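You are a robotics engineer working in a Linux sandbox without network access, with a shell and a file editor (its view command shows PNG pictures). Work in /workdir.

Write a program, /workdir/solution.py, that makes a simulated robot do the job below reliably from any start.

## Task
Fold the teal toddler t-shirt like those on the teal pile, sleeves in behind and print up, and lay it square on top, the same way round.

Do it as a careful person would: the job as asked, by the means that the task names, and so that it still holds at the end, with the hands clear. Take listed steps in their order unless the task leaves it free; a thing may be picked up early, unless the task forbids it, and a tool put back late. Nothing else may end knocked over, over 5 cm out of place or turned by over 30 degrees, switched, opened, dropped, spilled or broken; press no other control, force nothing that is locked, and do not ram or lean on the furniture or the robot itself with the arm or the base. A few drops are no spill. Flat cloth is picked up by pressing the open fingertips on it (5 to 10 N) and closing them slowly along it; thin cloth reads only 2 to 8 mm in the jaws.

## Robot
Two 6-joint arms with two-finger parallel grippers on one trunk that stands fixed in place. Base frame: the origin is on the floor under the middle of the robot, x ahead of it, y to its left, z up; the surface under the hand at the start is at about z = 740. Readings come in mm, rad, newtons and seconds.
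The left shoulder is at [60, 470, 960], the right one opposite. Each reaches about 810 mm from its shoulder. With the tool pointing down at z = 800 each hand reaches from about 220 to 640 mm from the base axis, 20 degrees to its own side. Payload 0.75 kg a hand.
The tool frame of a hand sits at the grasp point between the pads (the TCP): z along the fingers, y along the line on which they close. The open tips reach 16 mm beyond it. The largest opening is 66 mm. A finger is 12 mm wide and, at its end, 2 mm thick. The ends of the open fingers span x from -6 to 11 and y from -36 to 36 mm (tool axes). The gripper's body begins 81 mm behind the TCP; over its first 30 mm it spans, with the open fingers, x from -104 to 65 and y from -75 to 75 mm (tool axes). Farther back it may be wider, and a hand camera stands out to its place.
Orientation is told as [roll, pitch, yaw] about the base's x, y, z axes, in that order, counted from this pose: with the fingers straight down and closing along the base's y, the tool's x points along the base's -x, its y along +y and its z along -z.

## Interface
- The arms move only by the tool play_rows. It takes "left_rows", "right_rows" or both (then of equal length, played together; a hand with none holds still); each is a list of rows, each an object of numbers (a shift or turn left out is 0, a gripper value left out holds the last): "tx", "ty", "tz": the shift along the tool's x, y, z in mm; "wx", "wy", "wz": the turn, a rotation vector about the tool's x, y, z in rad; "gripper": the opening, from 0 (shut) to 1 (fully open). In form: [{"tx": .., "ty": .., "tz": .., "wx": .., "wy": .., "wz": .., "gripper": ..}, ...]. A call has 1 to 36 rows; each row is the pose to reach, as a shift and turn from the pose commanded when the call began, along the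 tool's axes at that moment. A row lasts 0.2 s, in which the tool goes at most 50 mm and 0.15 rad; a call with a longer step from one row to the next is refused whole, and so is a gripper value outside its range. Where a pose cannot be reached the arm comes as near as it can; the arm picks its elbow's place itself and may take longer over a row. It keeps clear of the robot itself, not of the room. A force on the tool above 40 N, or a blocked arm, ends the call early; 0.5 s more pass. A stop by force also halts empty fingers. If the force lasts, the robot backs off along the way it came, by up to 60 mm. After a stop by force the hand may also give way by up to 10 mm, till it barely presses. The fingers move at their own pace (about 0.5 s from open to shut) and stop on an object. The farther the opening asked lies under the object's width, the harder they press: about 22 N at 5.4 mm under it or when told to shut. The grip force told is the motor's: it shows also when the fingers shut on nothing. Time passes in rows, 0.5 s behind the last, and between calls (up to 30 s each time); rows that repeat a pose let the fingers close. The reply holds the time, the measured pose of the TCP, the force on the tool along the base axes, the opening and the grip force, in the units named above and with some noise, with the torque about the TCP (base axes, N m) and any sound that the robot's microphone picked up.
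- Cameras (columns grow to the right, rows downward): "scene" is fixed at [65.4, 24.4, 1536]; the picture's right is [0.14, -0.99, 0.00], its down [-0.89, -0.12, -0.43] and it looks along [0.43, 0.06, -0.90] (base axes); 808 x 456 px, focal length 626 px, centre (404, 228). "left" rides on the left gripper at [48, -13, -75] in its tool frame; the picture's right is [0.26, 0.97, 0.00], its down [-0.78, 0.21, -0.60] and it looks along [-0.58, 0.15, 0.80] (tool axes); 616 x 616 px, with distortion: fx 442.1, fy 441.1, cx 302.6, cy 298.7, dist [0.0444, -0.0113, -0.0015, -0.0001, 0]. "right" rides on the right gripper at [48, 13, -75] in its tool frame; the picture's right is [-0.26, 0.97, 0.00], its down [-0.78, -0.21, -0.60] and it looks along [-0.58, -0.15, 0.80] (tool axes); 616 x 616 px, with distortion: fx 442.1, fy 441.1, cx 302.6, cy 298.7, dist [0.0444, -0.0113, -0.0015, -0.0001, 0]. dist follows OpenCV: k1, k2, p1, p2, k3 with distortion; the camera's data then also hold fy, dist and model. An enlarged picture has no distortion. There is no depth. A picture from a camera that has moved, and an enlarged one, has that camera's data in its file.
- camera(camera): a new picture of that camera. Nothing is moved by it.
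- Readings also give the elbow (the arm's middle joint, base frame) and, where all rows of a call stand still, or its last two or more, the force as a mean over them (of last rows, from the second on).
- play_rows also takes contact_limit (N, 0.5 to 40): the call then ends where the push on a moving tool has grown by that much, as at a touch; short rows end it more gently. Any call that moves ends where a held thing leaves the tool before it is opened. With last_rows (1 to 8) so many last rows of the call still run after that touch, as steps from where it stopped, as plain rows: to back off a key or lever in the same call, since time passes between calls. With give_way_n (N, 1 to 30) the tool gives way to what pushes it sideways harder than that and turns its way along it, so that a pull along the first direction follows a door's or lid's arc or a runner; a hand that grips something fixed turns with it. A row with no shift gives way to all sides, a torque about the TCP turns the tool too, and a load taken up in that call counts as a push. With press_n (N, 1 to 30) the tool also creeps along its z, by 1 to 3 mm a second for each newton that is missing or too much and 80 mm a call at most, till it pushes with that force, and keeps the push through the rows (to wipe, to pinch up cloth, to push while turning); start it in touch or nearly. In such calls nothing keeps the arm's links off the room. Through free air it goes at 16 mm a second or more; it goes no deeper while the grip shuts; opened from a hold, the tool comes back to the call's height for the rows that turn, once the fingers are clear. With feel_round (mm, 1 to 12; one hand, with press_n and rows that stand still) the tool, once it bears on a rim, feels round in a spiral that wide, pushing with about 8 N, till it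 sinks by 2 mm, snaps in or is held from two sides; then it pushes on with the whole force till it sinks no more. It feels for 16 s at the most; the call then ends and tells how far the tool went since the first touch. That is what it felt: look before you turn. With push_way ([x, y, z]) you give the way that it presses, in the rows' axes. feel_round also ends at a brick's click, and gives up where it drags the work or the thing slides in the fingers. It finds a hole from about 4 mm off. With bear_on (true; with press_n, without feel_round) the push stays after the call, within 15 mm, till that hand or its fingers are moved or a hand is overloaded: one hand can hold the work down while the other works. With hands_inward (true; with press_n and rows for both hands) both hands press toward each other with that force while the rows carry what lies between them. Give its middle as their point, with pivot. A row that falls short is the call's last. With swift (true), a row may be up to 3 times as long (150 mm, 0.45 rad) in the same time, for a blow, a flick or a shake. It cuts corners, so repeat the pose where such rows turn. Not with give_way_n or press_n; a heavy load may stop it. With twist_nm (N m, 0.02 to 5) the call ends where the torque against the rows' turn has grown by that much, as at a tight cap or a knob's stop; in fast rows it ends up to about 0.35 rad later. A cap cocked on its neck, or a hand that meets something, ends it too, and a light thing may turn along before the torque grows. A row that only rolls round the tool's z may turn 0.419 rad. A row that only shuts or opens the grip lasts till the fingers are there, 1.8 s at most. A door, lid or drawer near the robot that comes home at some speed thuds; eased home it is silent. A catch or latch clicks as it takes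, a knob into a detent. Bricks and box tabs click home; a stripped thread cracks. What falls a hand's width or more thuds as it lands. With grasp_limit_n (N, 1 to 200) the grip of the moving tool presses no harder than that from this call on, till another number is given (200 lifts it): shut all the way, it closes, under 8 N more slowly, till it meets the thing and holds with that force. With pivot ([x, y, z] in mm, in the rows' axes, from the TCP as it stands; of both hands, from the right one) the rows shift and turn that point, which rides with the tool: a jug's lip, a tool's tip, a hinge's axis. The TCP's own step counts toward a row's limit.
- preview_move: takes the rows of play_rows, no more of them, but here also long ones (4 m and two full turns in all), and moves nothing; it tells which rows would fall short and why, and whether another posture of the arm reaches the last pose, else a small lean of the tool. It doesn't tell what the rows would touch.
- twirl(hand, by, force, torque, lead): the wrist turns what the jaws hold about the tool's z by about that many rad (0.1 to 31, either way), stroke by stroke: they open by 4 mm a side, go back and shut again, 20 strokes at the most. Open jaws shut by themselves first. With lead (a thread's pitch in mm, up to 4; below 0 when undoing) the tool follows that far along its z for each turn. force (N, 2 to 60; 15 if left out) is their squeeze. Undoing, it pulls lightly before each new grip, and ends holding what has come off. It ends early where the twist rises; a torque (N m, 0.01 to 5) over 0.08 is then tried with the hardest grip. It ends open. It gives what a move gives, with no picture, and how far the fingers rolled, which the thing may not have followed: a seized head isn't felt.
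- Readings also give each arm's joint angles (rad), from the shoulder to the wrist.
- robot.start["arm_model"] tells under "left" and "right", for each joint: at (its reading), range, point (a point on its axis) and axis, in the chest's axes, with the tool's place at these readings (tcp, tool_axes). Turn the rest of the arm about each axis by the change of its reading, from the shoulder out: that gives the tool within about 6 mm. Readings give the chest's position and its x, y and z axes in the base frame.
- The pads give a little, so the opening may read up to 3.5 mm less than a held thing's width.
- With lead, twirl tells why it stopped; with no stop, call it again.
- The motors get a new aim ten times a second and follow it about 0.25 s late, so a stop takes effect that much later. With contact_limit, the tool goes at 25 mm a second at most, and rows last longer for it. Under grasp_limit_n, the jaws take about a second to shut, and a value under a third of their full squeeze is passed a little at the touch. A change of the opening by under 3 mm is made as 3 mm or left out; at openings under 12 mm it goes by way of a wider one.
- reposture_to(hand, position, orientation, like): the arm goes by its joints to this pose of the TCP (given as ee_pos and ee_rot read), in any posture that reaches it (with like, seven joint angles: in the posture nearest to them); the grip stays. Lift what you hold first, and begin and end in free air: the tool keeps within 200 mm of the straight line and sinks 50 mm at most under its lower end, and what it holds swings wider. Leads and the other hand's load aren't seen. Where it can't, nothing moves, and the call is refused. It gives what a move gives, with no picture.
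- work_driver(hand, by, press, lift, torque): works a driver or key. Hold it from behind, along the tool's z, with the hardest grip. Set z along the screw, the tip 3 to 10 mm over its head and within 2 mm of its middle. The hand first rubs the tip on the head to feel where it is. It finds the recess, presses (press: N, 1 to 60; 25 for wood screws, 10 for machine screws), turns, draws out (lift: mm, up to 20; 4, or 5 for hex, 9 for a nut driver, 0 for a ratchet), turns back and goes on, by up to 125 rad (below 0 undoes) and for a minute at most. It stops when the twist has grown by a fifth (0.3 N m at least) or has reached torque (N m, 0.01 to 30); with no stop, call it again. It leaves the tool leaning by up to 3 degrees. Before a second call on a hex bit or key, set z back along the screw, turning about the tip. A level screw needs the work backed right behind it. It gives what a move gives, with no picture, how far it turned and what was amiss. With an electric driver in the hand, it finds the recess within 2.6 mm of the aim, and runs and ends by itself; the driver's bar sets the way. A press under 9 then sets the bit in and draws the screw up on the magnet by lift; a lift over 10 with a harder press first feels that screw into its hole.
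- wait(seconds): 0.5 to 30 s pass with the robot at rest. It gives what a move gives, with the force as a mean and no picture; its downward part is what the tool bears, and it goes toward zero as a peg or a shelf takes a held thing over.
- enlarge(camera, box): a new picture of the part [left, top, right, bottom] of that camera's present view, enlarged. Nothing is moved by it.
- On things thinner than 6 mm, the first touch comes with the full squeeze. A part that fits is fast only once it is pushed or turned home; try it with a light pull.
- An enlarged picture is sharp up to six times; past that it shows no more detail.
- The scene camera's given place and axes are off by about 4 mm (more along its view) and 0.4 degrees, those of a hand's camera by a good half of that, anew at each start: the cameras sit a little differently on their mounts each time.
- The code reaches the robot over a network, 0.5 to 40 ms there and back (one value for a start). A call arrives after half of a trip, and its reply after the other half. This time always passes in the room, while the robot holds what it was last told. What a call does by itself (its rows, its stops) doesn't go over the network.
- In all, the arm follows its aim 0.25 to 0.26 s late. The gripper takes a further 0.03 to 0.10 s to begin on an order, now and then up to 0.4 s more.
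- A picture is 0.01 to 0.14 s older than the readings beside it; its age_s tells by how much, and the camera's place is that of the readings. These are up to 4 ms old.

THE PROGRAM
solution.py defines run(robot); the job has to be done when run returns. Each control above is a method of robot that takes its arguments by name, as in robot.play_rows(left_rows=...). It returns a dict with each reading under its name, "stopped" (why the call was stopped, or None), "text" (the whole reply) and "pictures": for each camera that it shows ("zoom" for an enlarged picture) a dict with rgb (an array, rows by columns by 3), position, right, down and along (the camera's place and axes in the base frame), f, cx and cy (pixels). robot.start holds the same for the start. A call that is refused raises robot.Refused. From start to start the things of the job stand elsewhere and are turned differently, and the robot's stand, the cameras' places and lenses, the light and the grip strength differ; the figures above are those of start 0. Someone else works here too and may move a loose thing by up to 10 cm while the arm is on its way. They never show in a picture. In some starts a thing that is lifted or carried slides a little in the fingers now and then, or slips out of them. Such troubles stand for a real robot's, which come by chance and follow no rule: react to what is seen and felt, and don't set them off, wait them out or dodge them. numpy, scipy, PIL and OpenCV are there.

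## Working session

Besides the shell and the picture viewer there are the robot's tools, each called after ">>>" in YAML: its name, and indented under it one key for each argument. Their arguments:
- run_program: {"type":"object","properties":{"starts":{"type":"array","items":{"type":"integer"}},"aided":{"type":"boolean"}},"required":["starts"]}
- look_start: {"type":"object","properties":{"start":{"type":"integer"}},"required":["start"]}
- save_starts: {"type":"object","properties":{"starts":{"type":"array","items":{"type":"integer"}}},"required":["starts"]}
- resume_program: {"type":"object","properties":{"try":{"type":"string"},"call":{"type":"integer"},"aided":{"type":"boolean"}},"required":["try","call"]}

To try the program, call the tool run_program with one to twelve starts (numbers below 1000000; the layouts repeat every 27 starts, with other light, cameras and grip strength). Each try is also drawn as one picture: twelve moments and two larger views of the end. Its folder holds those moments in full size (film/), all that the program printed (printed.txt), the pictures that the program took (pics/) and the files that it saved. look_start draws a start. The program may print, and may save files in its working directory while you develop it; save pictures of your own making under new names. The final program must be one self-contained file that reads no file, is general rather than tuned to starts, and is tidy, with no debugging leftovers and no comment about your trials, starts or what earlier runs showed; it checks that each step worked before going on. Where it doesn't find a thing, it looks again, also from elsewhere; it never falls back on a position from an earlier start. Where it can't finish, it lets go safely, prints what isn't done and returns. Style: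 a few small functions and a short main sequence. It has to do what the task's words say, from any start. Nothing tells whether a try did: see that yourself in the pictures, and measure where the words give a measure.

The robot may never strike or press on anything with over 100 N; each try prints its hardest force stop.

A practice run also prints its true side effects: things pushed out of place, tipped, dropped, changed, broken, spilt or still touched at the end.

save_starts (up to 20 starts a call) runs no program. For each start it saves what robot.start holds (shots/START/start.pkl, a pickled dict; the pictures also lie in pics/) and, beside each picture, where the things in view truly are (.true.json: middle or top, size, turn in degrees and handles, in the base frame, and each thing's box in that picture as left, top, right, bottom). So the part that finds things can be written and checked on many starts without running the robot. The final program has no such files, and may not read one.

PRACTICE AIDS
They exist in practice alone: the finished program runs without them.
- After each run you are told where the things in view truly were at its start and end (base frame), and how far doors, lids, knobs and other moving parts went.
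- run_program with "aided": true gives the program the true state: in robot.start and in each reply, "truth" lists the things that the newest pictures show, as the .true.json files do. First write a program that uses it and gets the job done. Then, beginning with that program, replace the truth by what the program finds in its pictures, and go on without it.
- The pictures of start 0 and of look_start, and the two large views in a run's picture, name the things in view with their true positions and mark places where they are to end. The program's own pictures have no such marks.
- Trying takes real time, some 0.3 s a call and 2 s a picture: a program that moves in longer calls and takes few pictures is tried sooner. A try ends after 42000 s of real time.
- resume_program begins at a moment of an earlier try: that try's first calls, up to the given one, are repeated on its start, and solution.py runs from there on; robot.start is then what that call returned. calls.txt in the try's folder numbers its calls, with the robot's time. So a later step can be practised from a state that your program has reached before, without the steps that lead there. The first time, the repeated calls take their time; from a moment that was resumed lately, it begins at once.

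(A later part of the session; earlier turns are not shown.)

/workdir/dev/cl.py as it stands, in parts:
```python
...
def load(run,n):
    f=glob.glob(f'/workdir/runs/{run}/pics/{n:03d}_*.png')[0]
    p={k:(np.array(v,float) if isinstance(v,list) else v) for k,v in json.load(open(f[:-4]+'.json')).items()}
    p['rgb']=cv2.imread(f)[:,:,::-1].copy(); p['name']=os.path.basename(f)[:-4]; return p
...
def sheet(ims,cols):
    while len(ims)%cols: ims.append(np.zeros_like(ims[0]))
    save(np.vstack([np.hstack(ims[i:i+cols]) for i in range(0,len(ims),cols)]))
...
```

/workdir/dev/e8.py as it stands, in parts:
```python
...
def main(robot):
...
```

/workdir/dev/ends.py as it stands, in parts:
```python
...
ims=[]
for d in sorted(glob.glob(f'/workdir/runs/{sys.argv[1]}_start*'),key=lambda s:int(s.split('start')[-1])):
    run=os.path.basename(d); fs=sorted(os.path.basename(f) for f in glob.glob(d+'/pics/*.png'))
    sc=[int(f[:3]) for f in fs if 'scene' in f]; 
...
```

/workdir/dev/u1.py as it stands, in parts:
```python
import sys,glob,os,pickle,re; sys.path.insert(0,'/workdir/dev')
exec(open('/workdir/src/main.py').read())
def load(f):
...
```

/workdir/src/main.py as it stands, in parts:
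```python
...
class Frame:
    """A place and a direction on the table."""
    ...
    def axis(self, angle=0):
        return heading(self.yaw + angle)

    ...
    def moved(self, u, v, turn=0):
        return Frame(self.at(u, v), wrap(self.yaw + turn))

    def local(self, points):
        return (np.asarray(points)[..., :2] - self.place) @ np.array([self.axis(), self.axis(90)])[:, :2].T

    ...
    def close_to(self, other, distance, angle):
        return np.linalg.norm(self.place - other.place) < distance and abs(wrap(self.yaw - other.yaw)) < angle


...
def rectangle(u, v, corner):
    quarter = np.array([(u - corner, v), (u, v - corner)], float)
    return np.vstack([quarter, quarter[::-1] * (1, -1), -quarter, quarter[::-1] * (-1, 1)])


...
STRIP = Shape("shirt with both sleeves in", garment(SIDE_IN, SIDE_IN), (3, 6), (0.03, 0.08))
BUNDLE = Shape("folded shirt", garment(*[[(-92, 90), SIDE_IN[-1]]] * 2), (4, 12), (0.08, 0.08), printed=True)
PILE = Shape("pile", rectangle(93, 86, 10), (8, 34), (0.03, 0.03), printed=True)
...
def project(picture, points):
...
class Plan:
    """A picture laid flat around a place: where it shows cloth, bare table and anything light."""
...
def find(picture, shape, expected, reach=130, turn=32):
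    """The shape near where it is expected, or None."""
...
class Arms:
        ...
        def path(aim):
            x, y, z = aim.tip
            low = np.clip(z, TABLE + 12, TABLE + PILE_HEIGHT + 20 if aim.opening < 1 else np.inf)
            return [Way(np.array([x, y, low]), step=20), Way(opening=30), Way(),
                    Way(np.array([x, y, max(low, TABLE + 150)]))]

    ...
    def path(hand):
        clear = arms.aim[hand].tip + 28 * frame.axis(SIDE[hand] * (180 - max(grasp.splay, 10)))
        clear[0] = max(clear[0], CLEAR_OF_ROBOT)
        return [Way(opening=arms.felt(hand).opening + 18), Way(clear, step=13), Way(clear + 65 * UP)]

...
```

View /workdir/m.png

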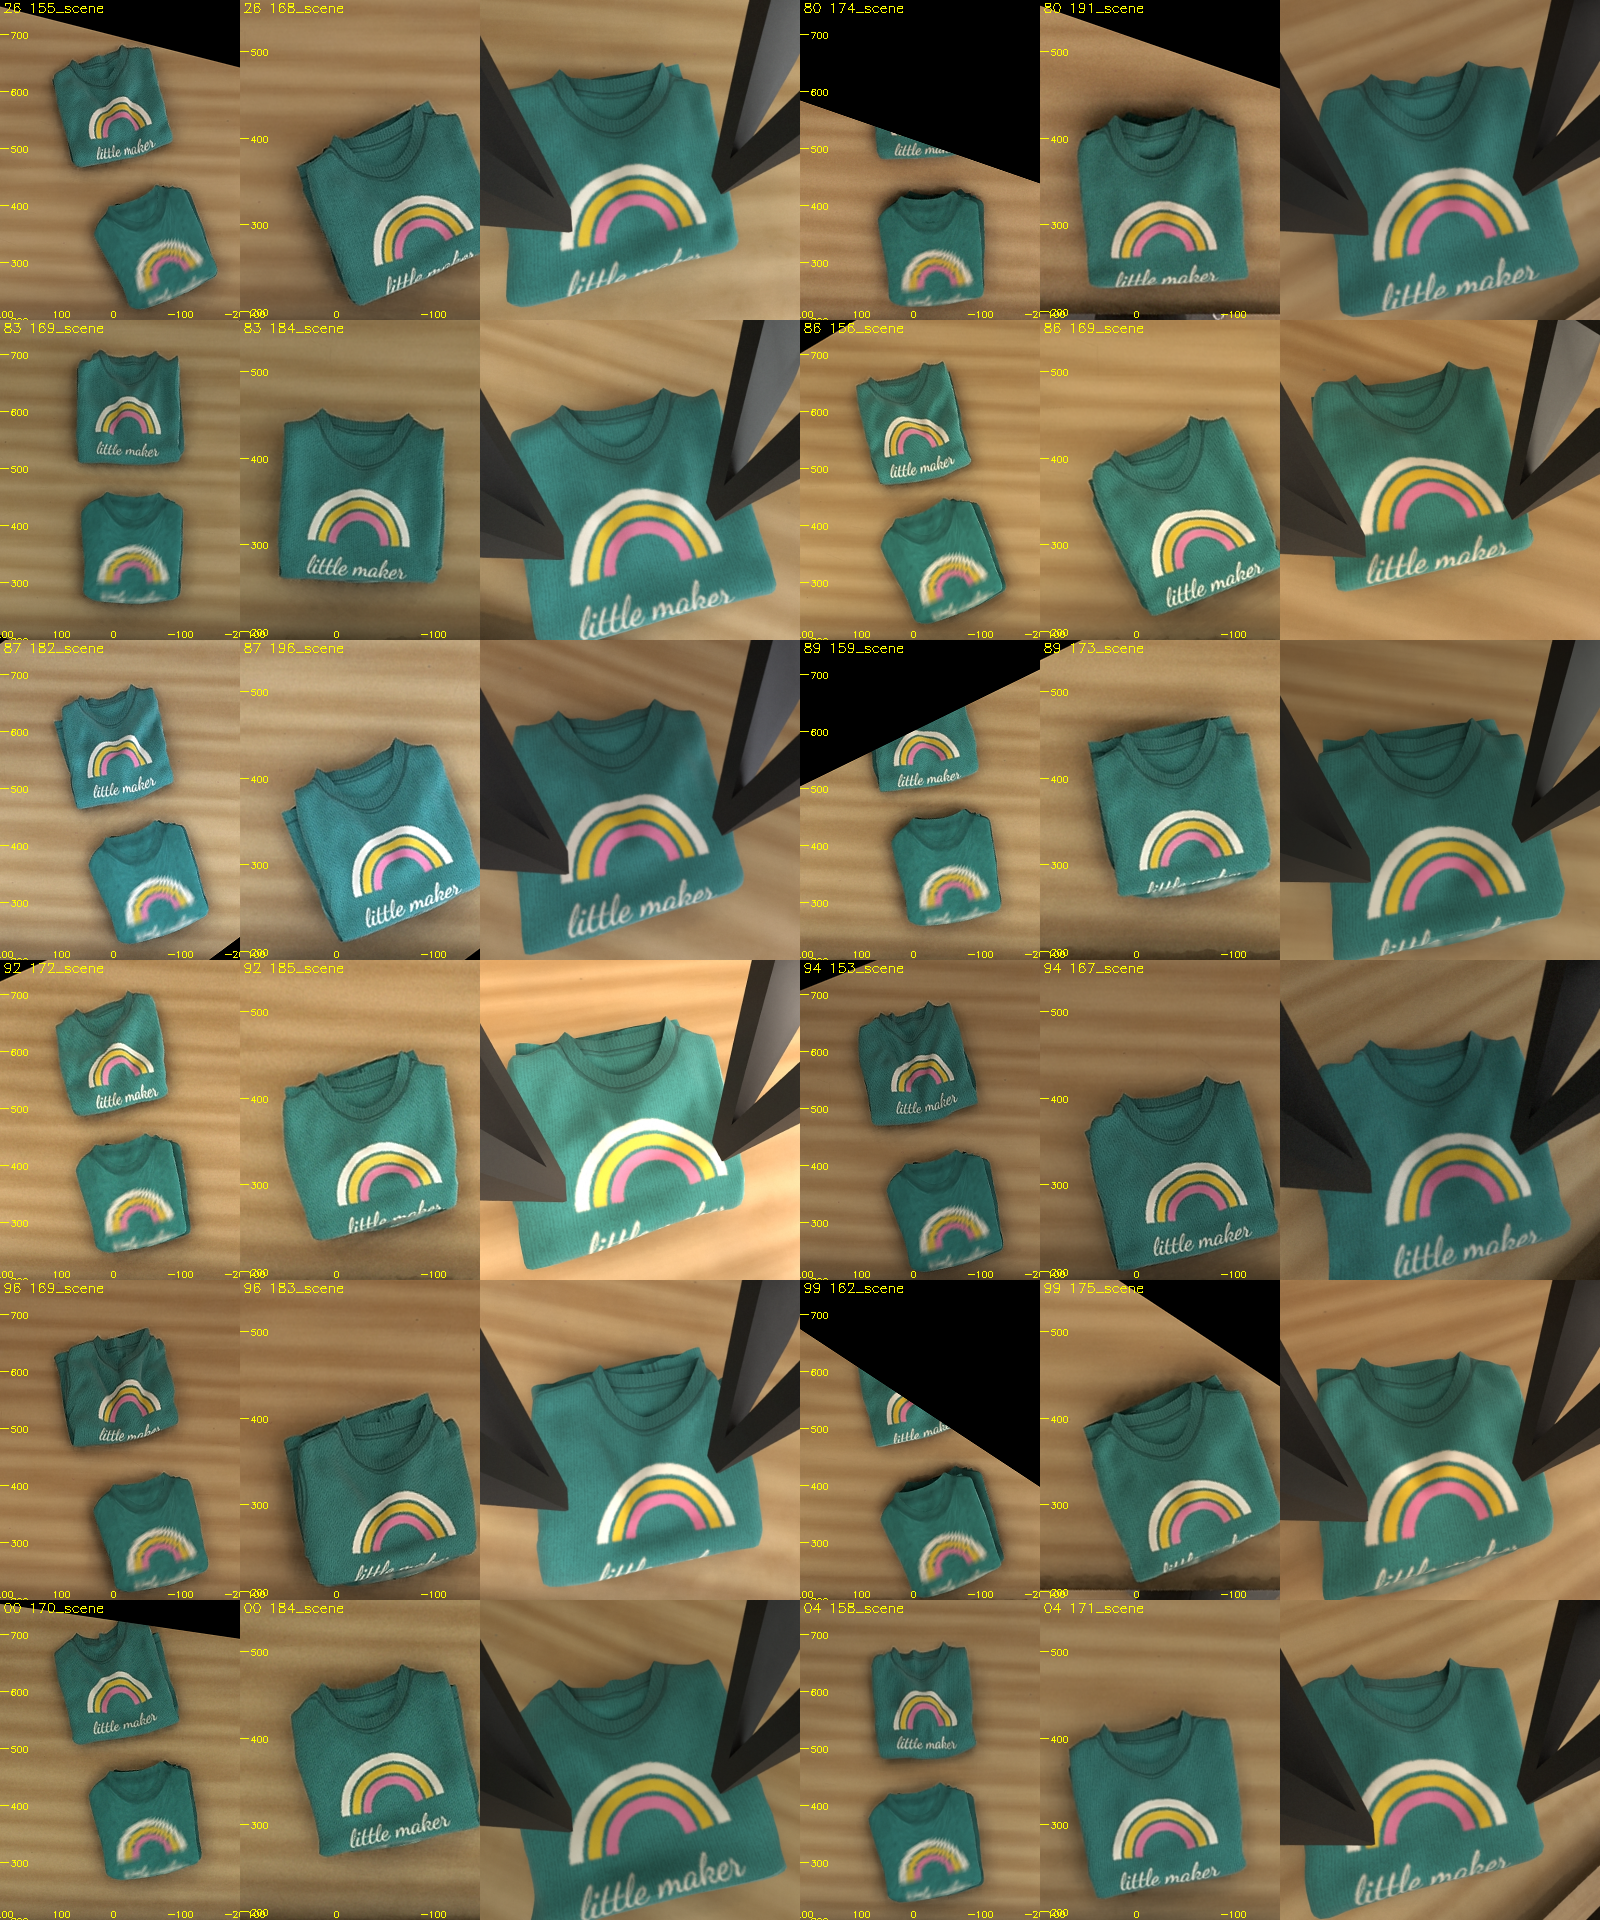

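```bash
cd /workdir && ls runs/044_start1096 runs/044_start1096/film && cat > /tmp/t44.py <<'E'
import numpy as np
D={26:((469,-438,-81),(468,-430),[(549,-384),(564,-445)],(562,-430),(478,-424,-83)),
1080:((377,-301,-104),(354,-315),[(447,-315),(419,-373)],(448,-342),(362,-315,-106)),
1083:((339,-520,-61),(324,-544),[(374,-473),(411,-545)],(413,-496),(334,-534,-60)),
1086:((439,-407,-62),(454,-396),[(515,-331),(545,-382)],(543,-355),(465,-381,-64)),
1087:((421,-275,-58),(416,-274),[(461,-196),(500,-249)],(506,-232),(427,-270,-63)),
1089:((463,-377,-70),(446,-390),[(529,-317),(533,-382)],(533,-370),(445,-391,-76)),
1092:((394,-474,-93),(391,-472),[(476,-450),(486,-486)],(481,-488),(403,-462,-94)),
1094:((394,-319,-113),(367,-318),[(453,-309),(427,-382)],(457,-368),(379,-326,-113)),
1096:((357,-259,-67),(355,-282),[(428,-207),(458,-279)],(448,-277),(364,-287,-71)),
1099:((437,-449,-104),(428,-451),[(530,-445),(509,-499)],(515,-476),(429,-437,-104)),
1100:((522,-499,-56),(504,-529),[(553,-464),(587,-523)],(583,-466),(507,-521,-56)),
1104:((365,-409,-111),(361,-401),[(451,-403),(421,-458)],(451,-441),(379,-403,-111))}
for k,(p0,m,h,n,p) in D.items():
    a=np.radians(p[2]+90); R=np.array([[np.cos(a),np.sin(a)],[-np.sin(a),np.cos(a)]]); L=lambda q:np.round(R@(np.array(q)-p[:2])).astype(int)
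    print(k,'mid',L(m),'hem',L(h[0]),L(h[1]),'neck',L(n),'pile moved',round(np.hypot(p[0]-p0[0],p[1]-p0[1])),p[2]-p0[2])
E
python3 /tmp/t44.py
```

```text
runs/044_start1096:
calls.txt
film
film.png
pics
printed.txt
solution.py

runs/044_start1096/film:
00_0s.png
01_41s.png
02_52s.png
03_81s.png
04_114s.png
05_135s.png
06_160s.png
07_182s.png
08_215s.png
09_227s.png
10_245s.png
11_297s.png
26 mid [-11  -5] hem [75 31] [ 83 -31] neck [ 83 -16] pile moved 17 -2
1080 mid [-8 -2] hem [82 23] [ 71 -40] neck [90 -2] pile moved 21 -2
1083 mid [-14  -4] hem [65 33] [ 61 -48] neck [87 -7] pile moved 15 1
1086 mid [-16  -9] hem [67 23] [ 71 -36] neck [ 82 -11] pile moved 37 -2
1087 mid [-12   1] hem [64 50] [ 75 -14] neck [88 -2] pile moved 8 -5
1089 mid [1 1] hem [99 51] [ 88 -13] neck [90 -1] pile moved 23 -6
1092 mid [-11 -11] hem [72 17] [ 84 -18] neck [ 80 -20] pile moved 15 -1
1094 mid [-14   3] hem [61 45] [ 66 -33] neck [88 -8] pile moved 17 0
1096 mid [-7  8] hem [87 55] [ 91 -23] neck [ 83 -18] pile moved 29 -4
1099 mid [  2 -14] hem [100  17] [ 93 -41] neck [ 93 -17] pile moved 14 0
1100 mid [-7 -5] hem [70 22] [ 65 -46] neck [94  3] pile moved 27 0
1104 mid [-18  -5] hem [67 26] [ 59 -36] neck [ 81 -10] pile moved 15 0
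```

View /workdir/runs/044_start1096/film.png

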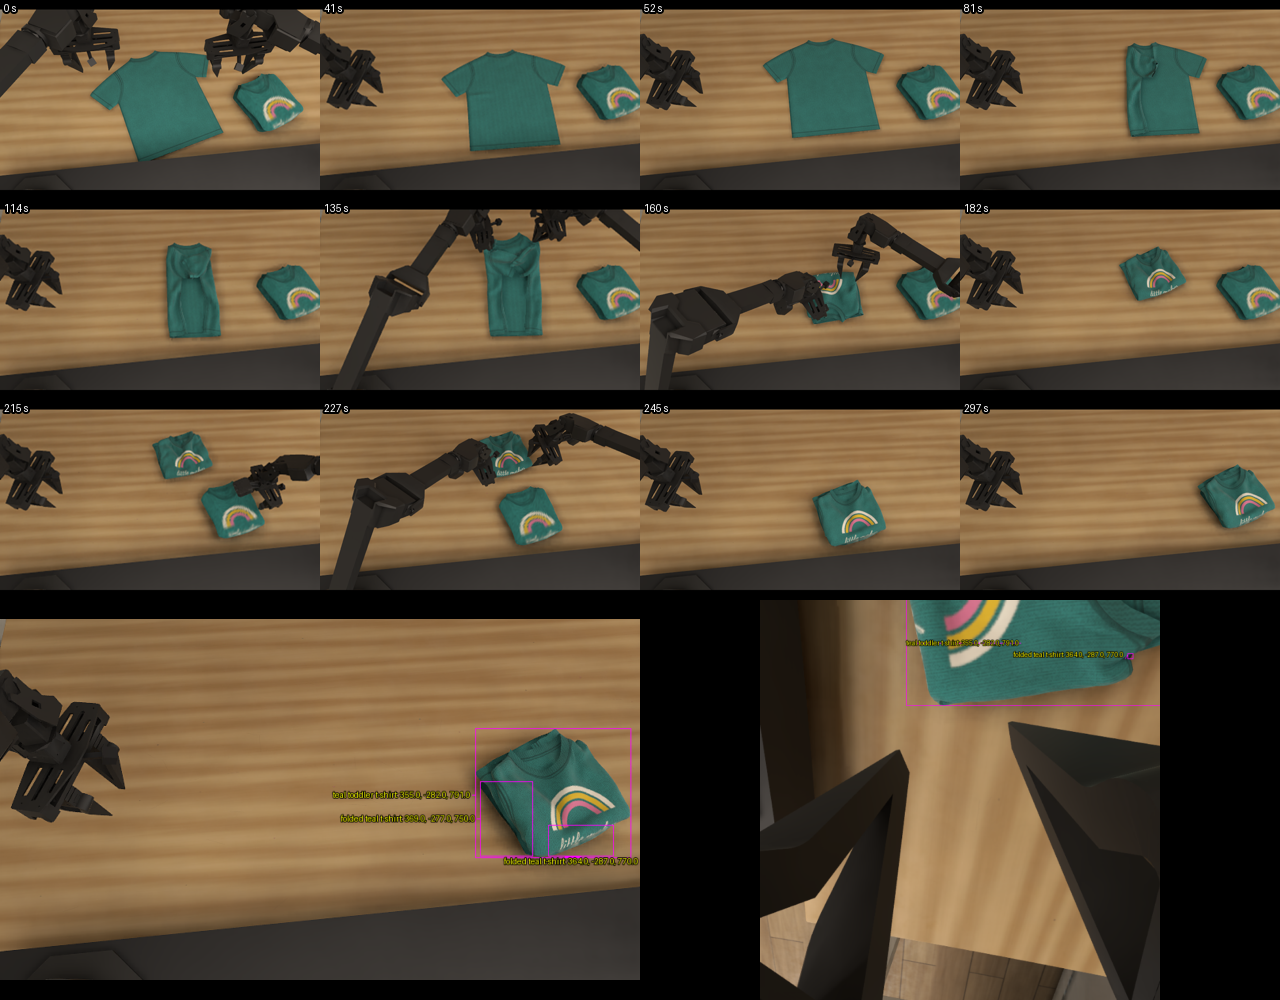

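```bash
cd /workdir && cat dev/cl.py && ls runs/044_start1096/pics | tail -24
```

```text
"""cl.py RUN START names... : top views of a clean run's pictures with the fitted pile"""
import sys,json,glob,os; sys.path.insert(0,'/workdir/dev')
import numpy as np, cv2
from vis import top,save
def load(run,n):
    f=glob.glob(f'/workdir/runs/{run}/pics/{n:03d}_*.png')[0]
    p={k:(np.array(v,float) if isinstance(v,list) else v) for k,v in json.load(open(f[:-4]+'.json')).items()}
    p['rgb']=cv2.imread(f)[:,:,::-1].copy(); p['name']=os.path.basename(f)[:-4]; return p
def view(run,n,x=(800,160),y=(250,-700),z=775,res=2):
    p=load(run,n); im=np.ascontiguousarray(top(p,z,x,y,res))
    for X in range(200,800,100): cv2.line(im,(0,int((x[0]-X)/res)),(8,int((x[0]-X)/res)),(255,255,0)); cv2.putText(im,str(X),(10,int((x[0]-X)/res)+4),0,0.3,(255,255,0))
    for Y in range(-700,400,100): cv2.putText(im,str(Y),(int((y[0]-Y)/res)-10,im.shape[0]-3),0,0.3,(255,255,0))
    cv2.putText(im,run[-2:]+' '+p['name'],(3,12),0,0.45,(255,255,0),1); return im
def sheet(ims,cols):
    while len(ims)%cols: ims.append(np.zeros_like(ims[0]))
    save(np.vstack([np.hstack(ims[i:i+cols]) for i in range(0,len(ims),cols)]))
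if __name__=='__main__':
    ims=[]
    for a in sys.argv[2:]:
        r,ns=a.split(':'); ims+=[view(r,int(n)) for n in ns.split(',')]
    sheet(ims,int(sys.argv[1]))
144_right.json
144_right.png
167_scene.json
167_scene.png
168_scene.json
168_scene.png
169_scene.json
169_scene.png
171_scene.json
171_scene.png
172_left.json
172_left.png
173_right.json
173_right.png
178_scene.json
178_scene.png
183_scene.json
183_scene.png
184_scene.json
184_scene.png
201_right.json
201_right.png
217_right.json
217_right.png
```

```bash
cd /workdir && cat > dev/meas.py <<'E'
"""meas.py RUN [starts]: pile alone and the stack, both rectified in the pile's own frame, with the pile's box and 15/25 mm margins"""
import sys,glob,os; sys.path.insert(0,'/workdir/dev')
from cl import load,sheet
exec(open('/workdir/src/main.py').read())
RES=0.7; H=140
def rect(p,fr,z):
    s=np.arange(H,-H,-RES); U,V=np.meshgrid(s,s,indexing='ij')
    P=np.append(fr.place,z)+U[...,None]*fr.axis()+V[...,None]*fr.axis(90)
    c,r=project(p,P); return np.ascontiguousarray(cv2.remap(p['rgb'],(c-.5).astype(np.float32),(r-.5).astype(np.float32),cv2.INTER_CUBIC))
def box(im,m,col):
    f=lambda a:int((H-a)/RES); cv2.rectangle(im,(f(90+m),f(99.5+m)),(f(-90-m),f(-99.5-m)),col,1)
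ims=[]
ds=sorted(glob.glob(f'/workdir/runs/{sys.argv[1]}_start*'),key=lambda s:int(s.split('start')[-1]))
for d in ds:
    run=os.path.basename(d)
    if sys.argv[2:] and run.split('start')[1] not in sys.argv[2:]: continue
    fs=sorted(os.path.basename(f) for f in glob.glob(d+'/pics/*.png'))
    sc=[int(f[:3]) for f in fs if 'scene' in f]; l=[int(f[:3]) for f in fs if 'left' in f][-1]
    b=load(run,[n for n in sc if n<l][-2]); a=load(run,[n for n in sc if n>l][1])
    fr=find(b,PILE,Frame((330,-30),5)).frame.moved(4,0)
    i,j=rect(b,fr,775),rect(a,fr,790)
    for im in i,j:
        box(im,0,(255,255,0)); box(im,25,(255,0,0))
    cv2.putText(i,run,(3,12),0,0.45,(255,255,255),1)
    ims.append(np.hstack([i,j]))
sheet(ims,2)
E
python3 dev/meas.py 044 26 1089 1092 1096 1099 1104 1086 1087
```

```text
(no output)
```

View /workdir/m.png

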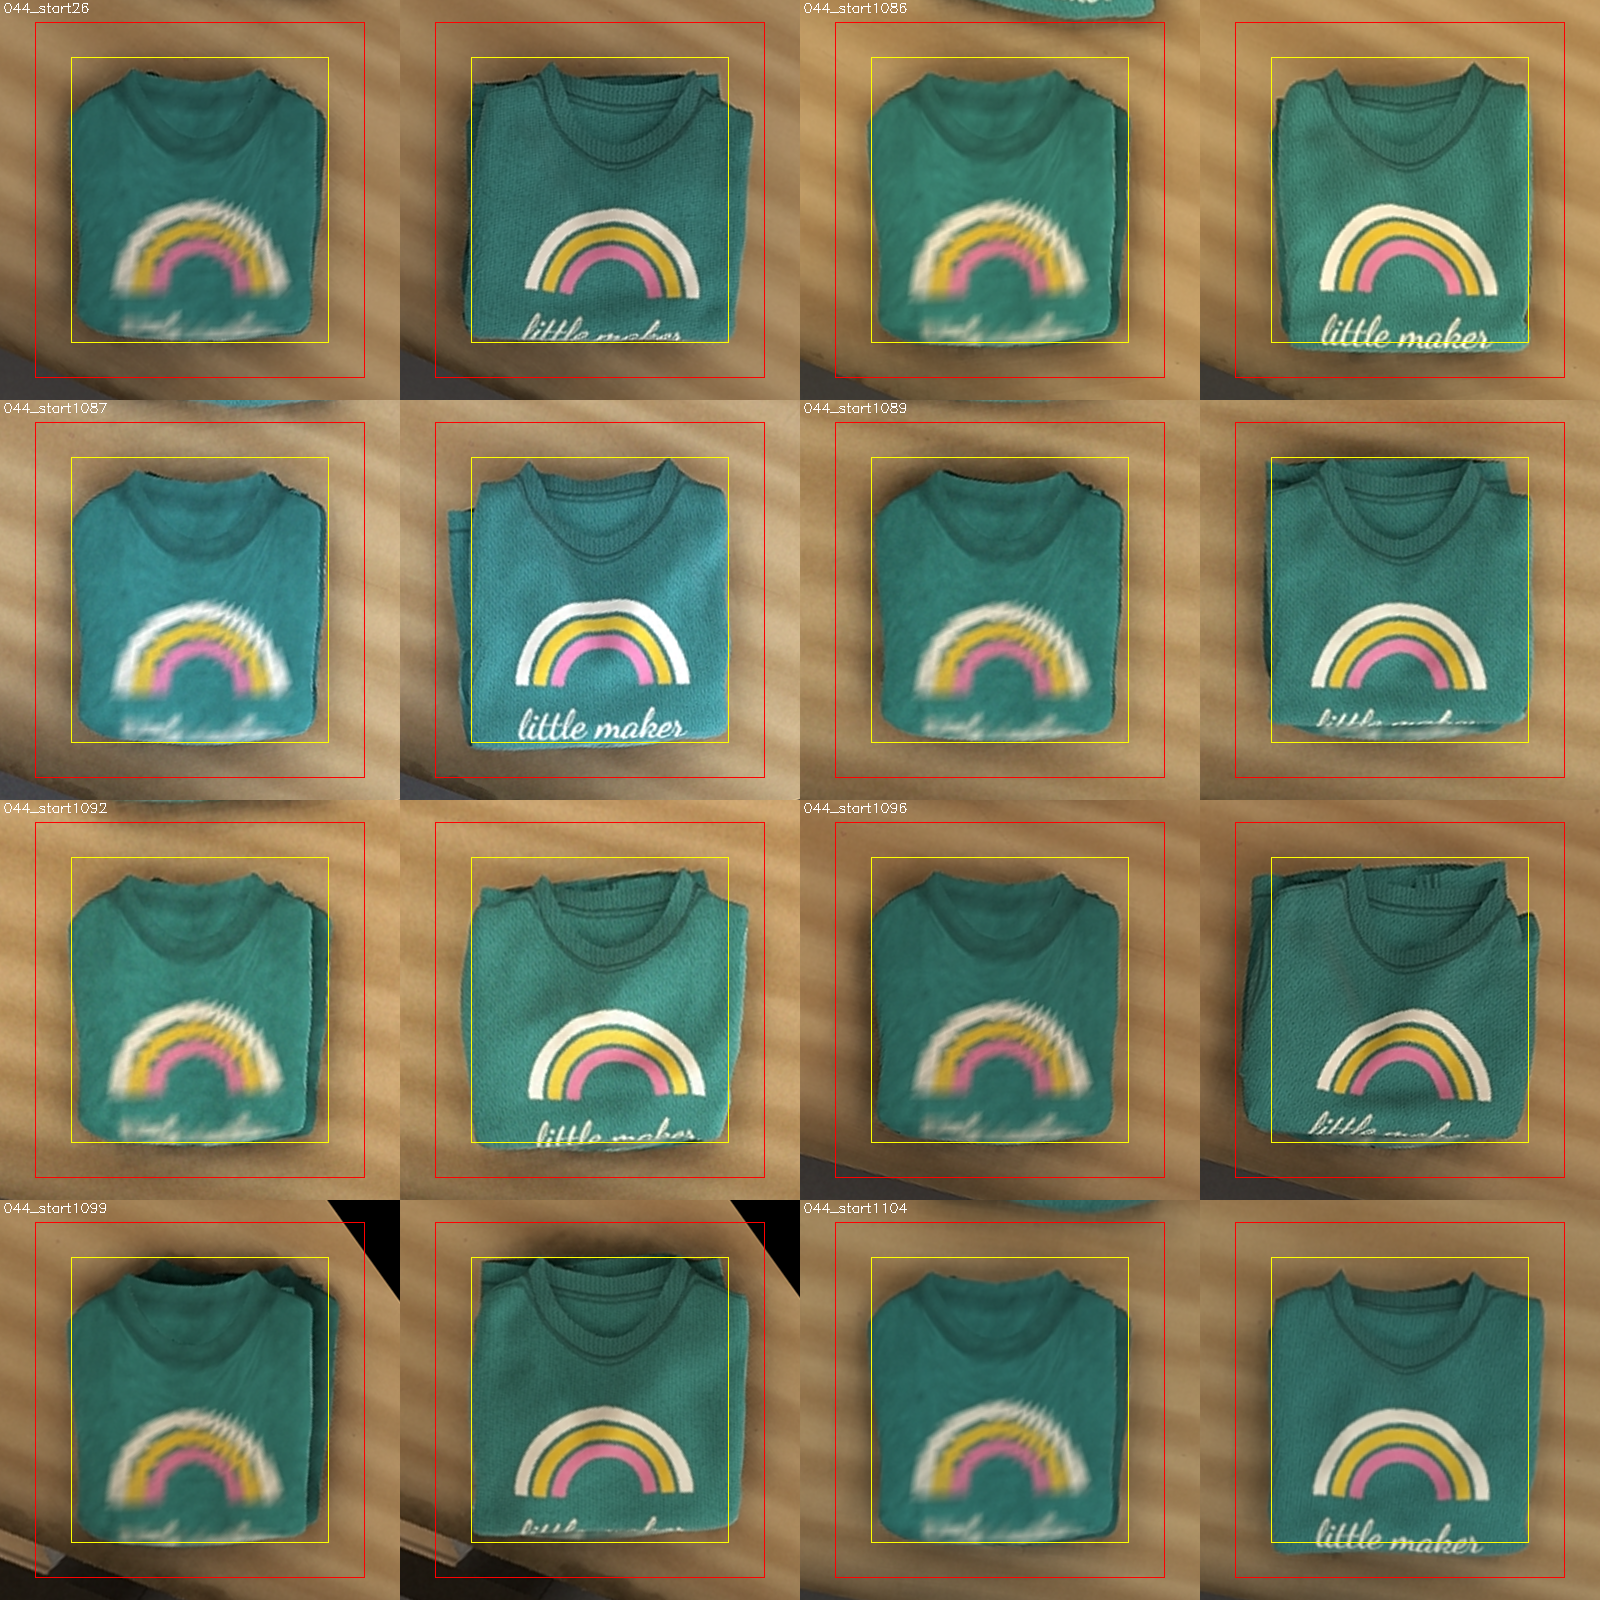

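```bash
cd /workdir && cat > dev/stg.py <<'E'
"""stg.py RUN starts: the bundle in its own frame at each scene picture in which it is found"""
import sys,glob,os; sys.path.insert(0,'/workdir/dev')
from cl import load,sheet
exec(open('/workdir/src/main.py').read())
RES=0.9; H=125
def rect(p,fr,z):
    s=np.arange(H,-H,-RES); U,V=np.meshgrid(s,s,indexing='ij')
    P=np.append(fr.place,z)+U[...,None]*fr.axis()+V[...,None]*fr.axis(90)
    c,r=project(p,P); return np.ascontiguousarray(cv2.remap(p['rgb'],(c-.5).astype(np.float32),(r-.5).astype(np.float32),cv2.INTER_CUBIC))
def box(im,m,col):
    f=lambda a:int((H-a)/RES); cv2.rectangle(im,(f(90+m),f(99.5+m)),(f(-90-m),f(-99.5-m)),col,1)
def stages(run):
    d='/workdir/runs/'+run
    fs=sorted(os.path.basename(f) for f in glob.glob(d+'/pics/*.png'))
    sc=[int(f[:3]) for f in fs if 'scene' in f]; L=[int(f[:3]) for f in fs if 'left' in f]
    out=[]; exp=Frame((320,0),180)
    for n in [n for n in sc if L[-2]<n<L[-1]][1:]:
        p=load(run,n); f=None
        for e in exp,Frame((420,0),90),Frame((560,0),0),Frame((400,0),180):
            f=find(p,BUNDLE,e,200,44)
            if f and f.agreement>.9: break
            f=None
        if f and (not out or not f.frame.close_to(out[-1][2].frame,8,5)): out.append((n,p,f)); exp=f.frame
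    l=L[-1]; b=load(run,[n for n in sc if n<l][-2]); n=[n for n in sc if n>l][1]
    return out,(n,load(run,n),find(b,PILE,Frame((330,-30),5)))
if __name__=='__main__':
  ims=[]
  for s in sys.argv[2:]:
    run=f'{sys.argv[1]}_start{s}'; out,last=stages(run); r=[]
    for n,p,f in out[:5]:
        im=rect(p,f.frame.moved(8,0),750); box(im,0,(255,255,0)); cv2.putText(im,f'{s} {n} yaw{f.frame.yaw:.0f} w{f.scale[1]*180:.0f}',(3,12),0,0.42,(255,255,255),1); r.append(im)
    while len(r)<5: r.append(np.zeros_like(r[0]))
    im=rect(last[1],last[2].frame.moved(4,0),790); box(im,0,(255,255,0)); r.append(im)
    ims+=r
  sheet(ims,6)
E
python3 dev/stg.py 044 1096 26 1087 1092 1089 1100
```

```text
(no output)
```

View /workdir/m.png

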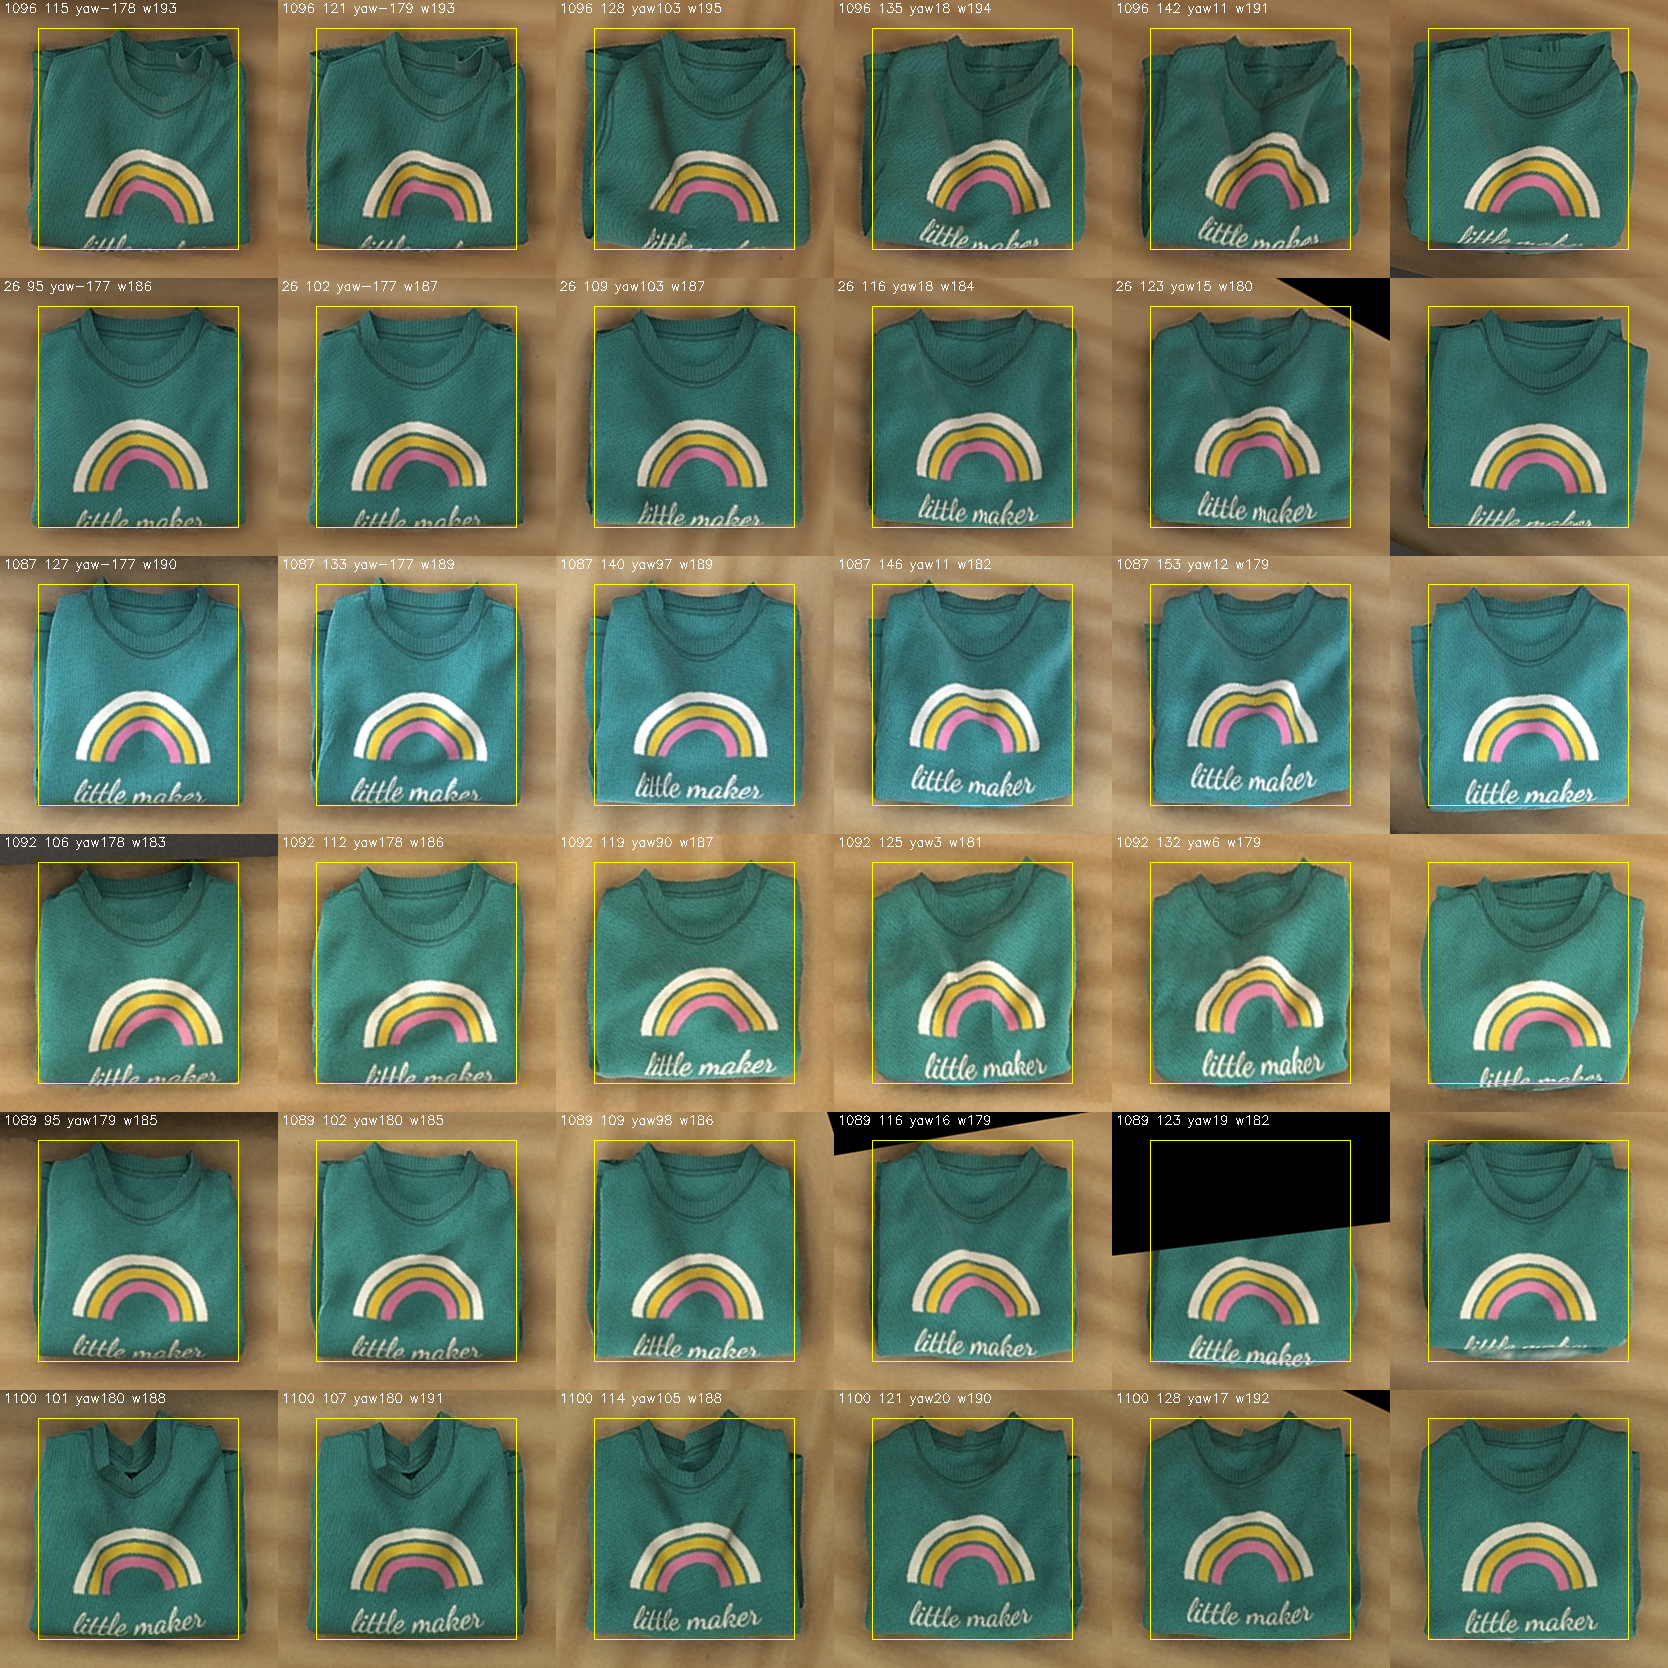

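```bash
cd /workdir && ls runs/043_start41/pics | head -8 && cat > dev/wid.py <<'E'
"""wid.py RUN...: edges of the strip and of the stack"""
import sys,glob,os; sys.path.insert(0,'/workdir/dev')
from cl import load,sheet
exec(open('/workdir/src/main.py').read())
RES=1.2
def rect(p,fr,z):
    U,V=np.meshgrid(np.arange(130,-310,-RES),np.arange(125,-125,-RES),indexing='ij')
    P=np.append(fr.place,z)+U[...,None]*fr.axis()+V[...,None]*fr.axis(90)
    c,r=project(p,P); return np.ascontiguousarray(cv2.remap(p['rgb'],(c-.5).astype(np.float32),(r-.5).astype(np.float32),cv2.INTER_CUBIC))
def edges(p,fr,hs,us):
    rim=Plan(p,fr.place,320,hs,1).rim(); q=fr.local(rim.points); out=[]
    for u in us:
        m=(abs(q[:,0]-u)<10)&(abs(q[:,1])<125)&(abs(q[:,1])>55)
        l,r=q[m&(q[:,1]>0),1],q[m&(q[:,1]<0),1]
        out.append((np.median(l) if len(l) else np.nan,np.median(r) if len(r) else np.nan))
    return np.array(out)
ims=[];A=[];B=[]
for R in sys.argv[1:]:
  for d in sorted(glob.glob(f'/workdir/runs/{R}_start*'),key=lambda s:int(s.split('start')[-1])):
    run=os.path.basename(d)
    fs=sorted(os.path.basename(f) for f in glob.glob(d+'/pics/*.png'))
    sc=[int(f[:3]) for f in fs if 'scene' in f]; L=[int(f[:3]) for f in fs if 'left' in f]
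    try:
        p=load(run,[n for n in sc if n<L[-2]][-2]); f=find(p,STRIP,Frame((495,0),0))
        e=edges(p,f.frame,STRIP.heights,(60,0,-60,-120,-190,-260))
        l=L[-1]; b=load(run,[n for n in sc if n<l][-2]); a=load(run,[n for n in sc if n>l][1])
        fr=find(b,PILE,Frame((330,-30),5)).frame
        g=edges(a,fr,(48,50),(55,0,-60))
    except Exception as x: print(run,'-',x); continue
    A.append(e);B.append(g)
    print(run[:3],run.split('start')[1].rjust(4),'strip',np.round(e[:,0]-e[:,1]),'stack L',np.round(g[:,0]),'R',np.round(g[:,1]),'box',np.round(np.nanmax(g[:,0])-np.nanmin(g[:,1])))
    im=rect(p,f.frame,744); cv2.putText(im,run[4:],(3,12),0,0.42,(255,255,255),1)
    for v in 90,0,-90: x=int((125-v)/RES); im[::4,x]=(255,255,0)
    ims.append(im)
A=np.array(A);B=np.array(B)
print('strip',np.round(np.nanmean(A[...,0]-A[...,1],0)),np.round(np.nanstd(A[...,0]-A[...,1],0)))
print('stack',np.round(np.nanmean(B,0)).T,np.round(np.nanstd(B,0)).T)
sheet(ims,8)
E
python3 dev/wid.py 041 043 044
```

```text
000_left.json
000_left.png
000_right.json
000_right.png
000_scene.json
000_scene.png
002_scene.json
002_scene.png
041   14 strip [166. 171. 175. 180. 183. 179.] stack L [102. 103. 106.] R [-84. -87. -87.] box 193.0
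041   15 strip [162. 167. 171. 176. 179. 169.] stack L [92. 99. 94.] R [ -97. -102.  -99.] box 201.0
041   16 strip [170. 173. 178. 180. 180. 172.] stack L [107. 108. 100.] R [-90. -89. -85.] box 198.0
041   17 strip [170. 172. 172. 176. 176. 173.] stack L [95. 97. 95.] R [-92. -95. -92.] box 193.0
041   18 strip [187. 184. 181. 182. 182. 167.] stack L [93. 92. 93.] R [-105.  -97.  -91.] box 198.0
041_start19 - 'NoneType' object has no attribute 'frame'
041   20 strip [180. 179. 180. 180. 177. 168.] stack L [89. 89. 86.] R [-106. -102.  -99.] box 195.0
041   21 strip [176. 175. 171. 171. 169. 157.] stack L [93. 95. 91.] R [-102. -101.  -97.] box 197.0
041   22 strip [169. 170. 169. 170. 168. 157.] stack L [92. 96. 93.] R [-91. -90. -90.] box 187.0
041   23 strip [ nan 175. 178. 181. 178. 166.] stack L [91. 91. 89.] R [-103.  -98.  -91.] box 194.0
041   24 strip [159. 168. 173. 175. 179. 167.] stack L [111. 108. 101.] R [-97. -91. -84.] box 208.0
041   25 strip [166. 168. 168. 169. 167. 168.] stack L [87. 86. 86.] R [-99. -97. -96.] box 185.0
043_start19 - 'NoneType' object has no attribute 'frame'
043   20 strip [187. 180. 173.  nan 183. 175.] stack L [94. nan 81.] R [nan nan nan] box nan
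043_start24 - 'NoneType' object has no attribute 'frame'
043_start41 - 'NoneType' object has no attribute 'frame'
043   42 strip [ nan 187.  nan 184. 183. 173.] stack L [90. nan nan] R [-101. -103.  -79.] box 193.0
043_start43 - 'NoneType' object has no attribute 'frame'
043   44 strip [180. 180.  nan 181. 182. 173.] stack L [97. nan 83.] R [nan nan nan] box nan
043_start45 - 'NoneType' object has no attribute 'frame'
043   46 strip [179. 184. 173.  nan 189. 176.] stack L [nan nan nan] R [-95.  nan -76.] box nan
043   51 strip [169. 176. 166.  nan 186. 173.] stack L [nan nan nan] R [-97.  nan -71.] box nan
043  381 strip [181. 183. 180.  nan 182. 173.] stack L [nan nan 79.] R [ nan  nan -84.] box 163.0
043_start389 - 'NoneType' object has no attribute 'frame'
044   26 strip [174. 177. 180. 181. 179. 169.] stack L [93. 92. 96.] R [-105. -101.  -96.] box 201.0
044 1080 strip [ nan  nan 178. 178. 176. 165.] stack L [95. 95. 94.] R [-89. -89. -88.] box 185.0
044 1083 strip [177. 177. 180. 183. 184. 180.] stack L [89. 93. 96.] R [-96. -97. -95.] box 193.0
044 1086 strip [154. 157. 162. 166. 171. 161.] stack L [87. 87. 83.] R [-91. -92. -90.] box 179.0
044 1087 strip [167. 170. 172. 175. 178. 172.] stack L [106. 102.  98.] R [-89. -89. -88.] box 195.0
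044 1089 strip [164. 171. 176. 178. 174. 162.] stack L [94. 95. 91.] R [-91. -91. -91.] box 187.0
044 1092 strip [171. 166. 164. 164. 159. 146.] stack L [91. 97. 90.] R [-102.  -99.  -90.] box 199.0
044 1094 strip [166. 172. 175. 180. 186. 179.] stack L [ 99. 103. 105.] R [-91. -92. -92.] box 197.0
044 1096 strip [172. 169. 173. 177. 183. 176.] stack L [103. 109. 109.] R [-93. -94. -87.] box 203.0
044_start1099 - 'NoneType' object has no attribute 'frame'
044 1100 strip [181. 181. 182. 186. 182. 171.] stack L [97. 97. 92.] R [ -99.  -97. -100.] box 197.0
044 1104 strip [162. 164. 167. 169. 171. 163.] stack L [89. 91. 91.] R [-100.  -97.  -90.] box 191.0
strip [172. 174. 174. 177. 178. 169.] [8. 7. 5. 6. 7. 8.]
stack [[ 95.  97.  93.]
 [-96. -95. -90.]] [[6. 7. 8.]
 [6. 5. 7.]]/workdir/dev/wid.py:31: RuntimeWarning: All-NaN slice encountered
  print(run[:3],run.split('start')[1].rjust(4),'strip',np.round(e[:,0]-e[:,1]),'stack L',np.round(g[:,0]),'R',np.round(g[:,1]),'box',np.round(np.nanmax(g[:,0])-np.nanmin(g[:,1])))
```

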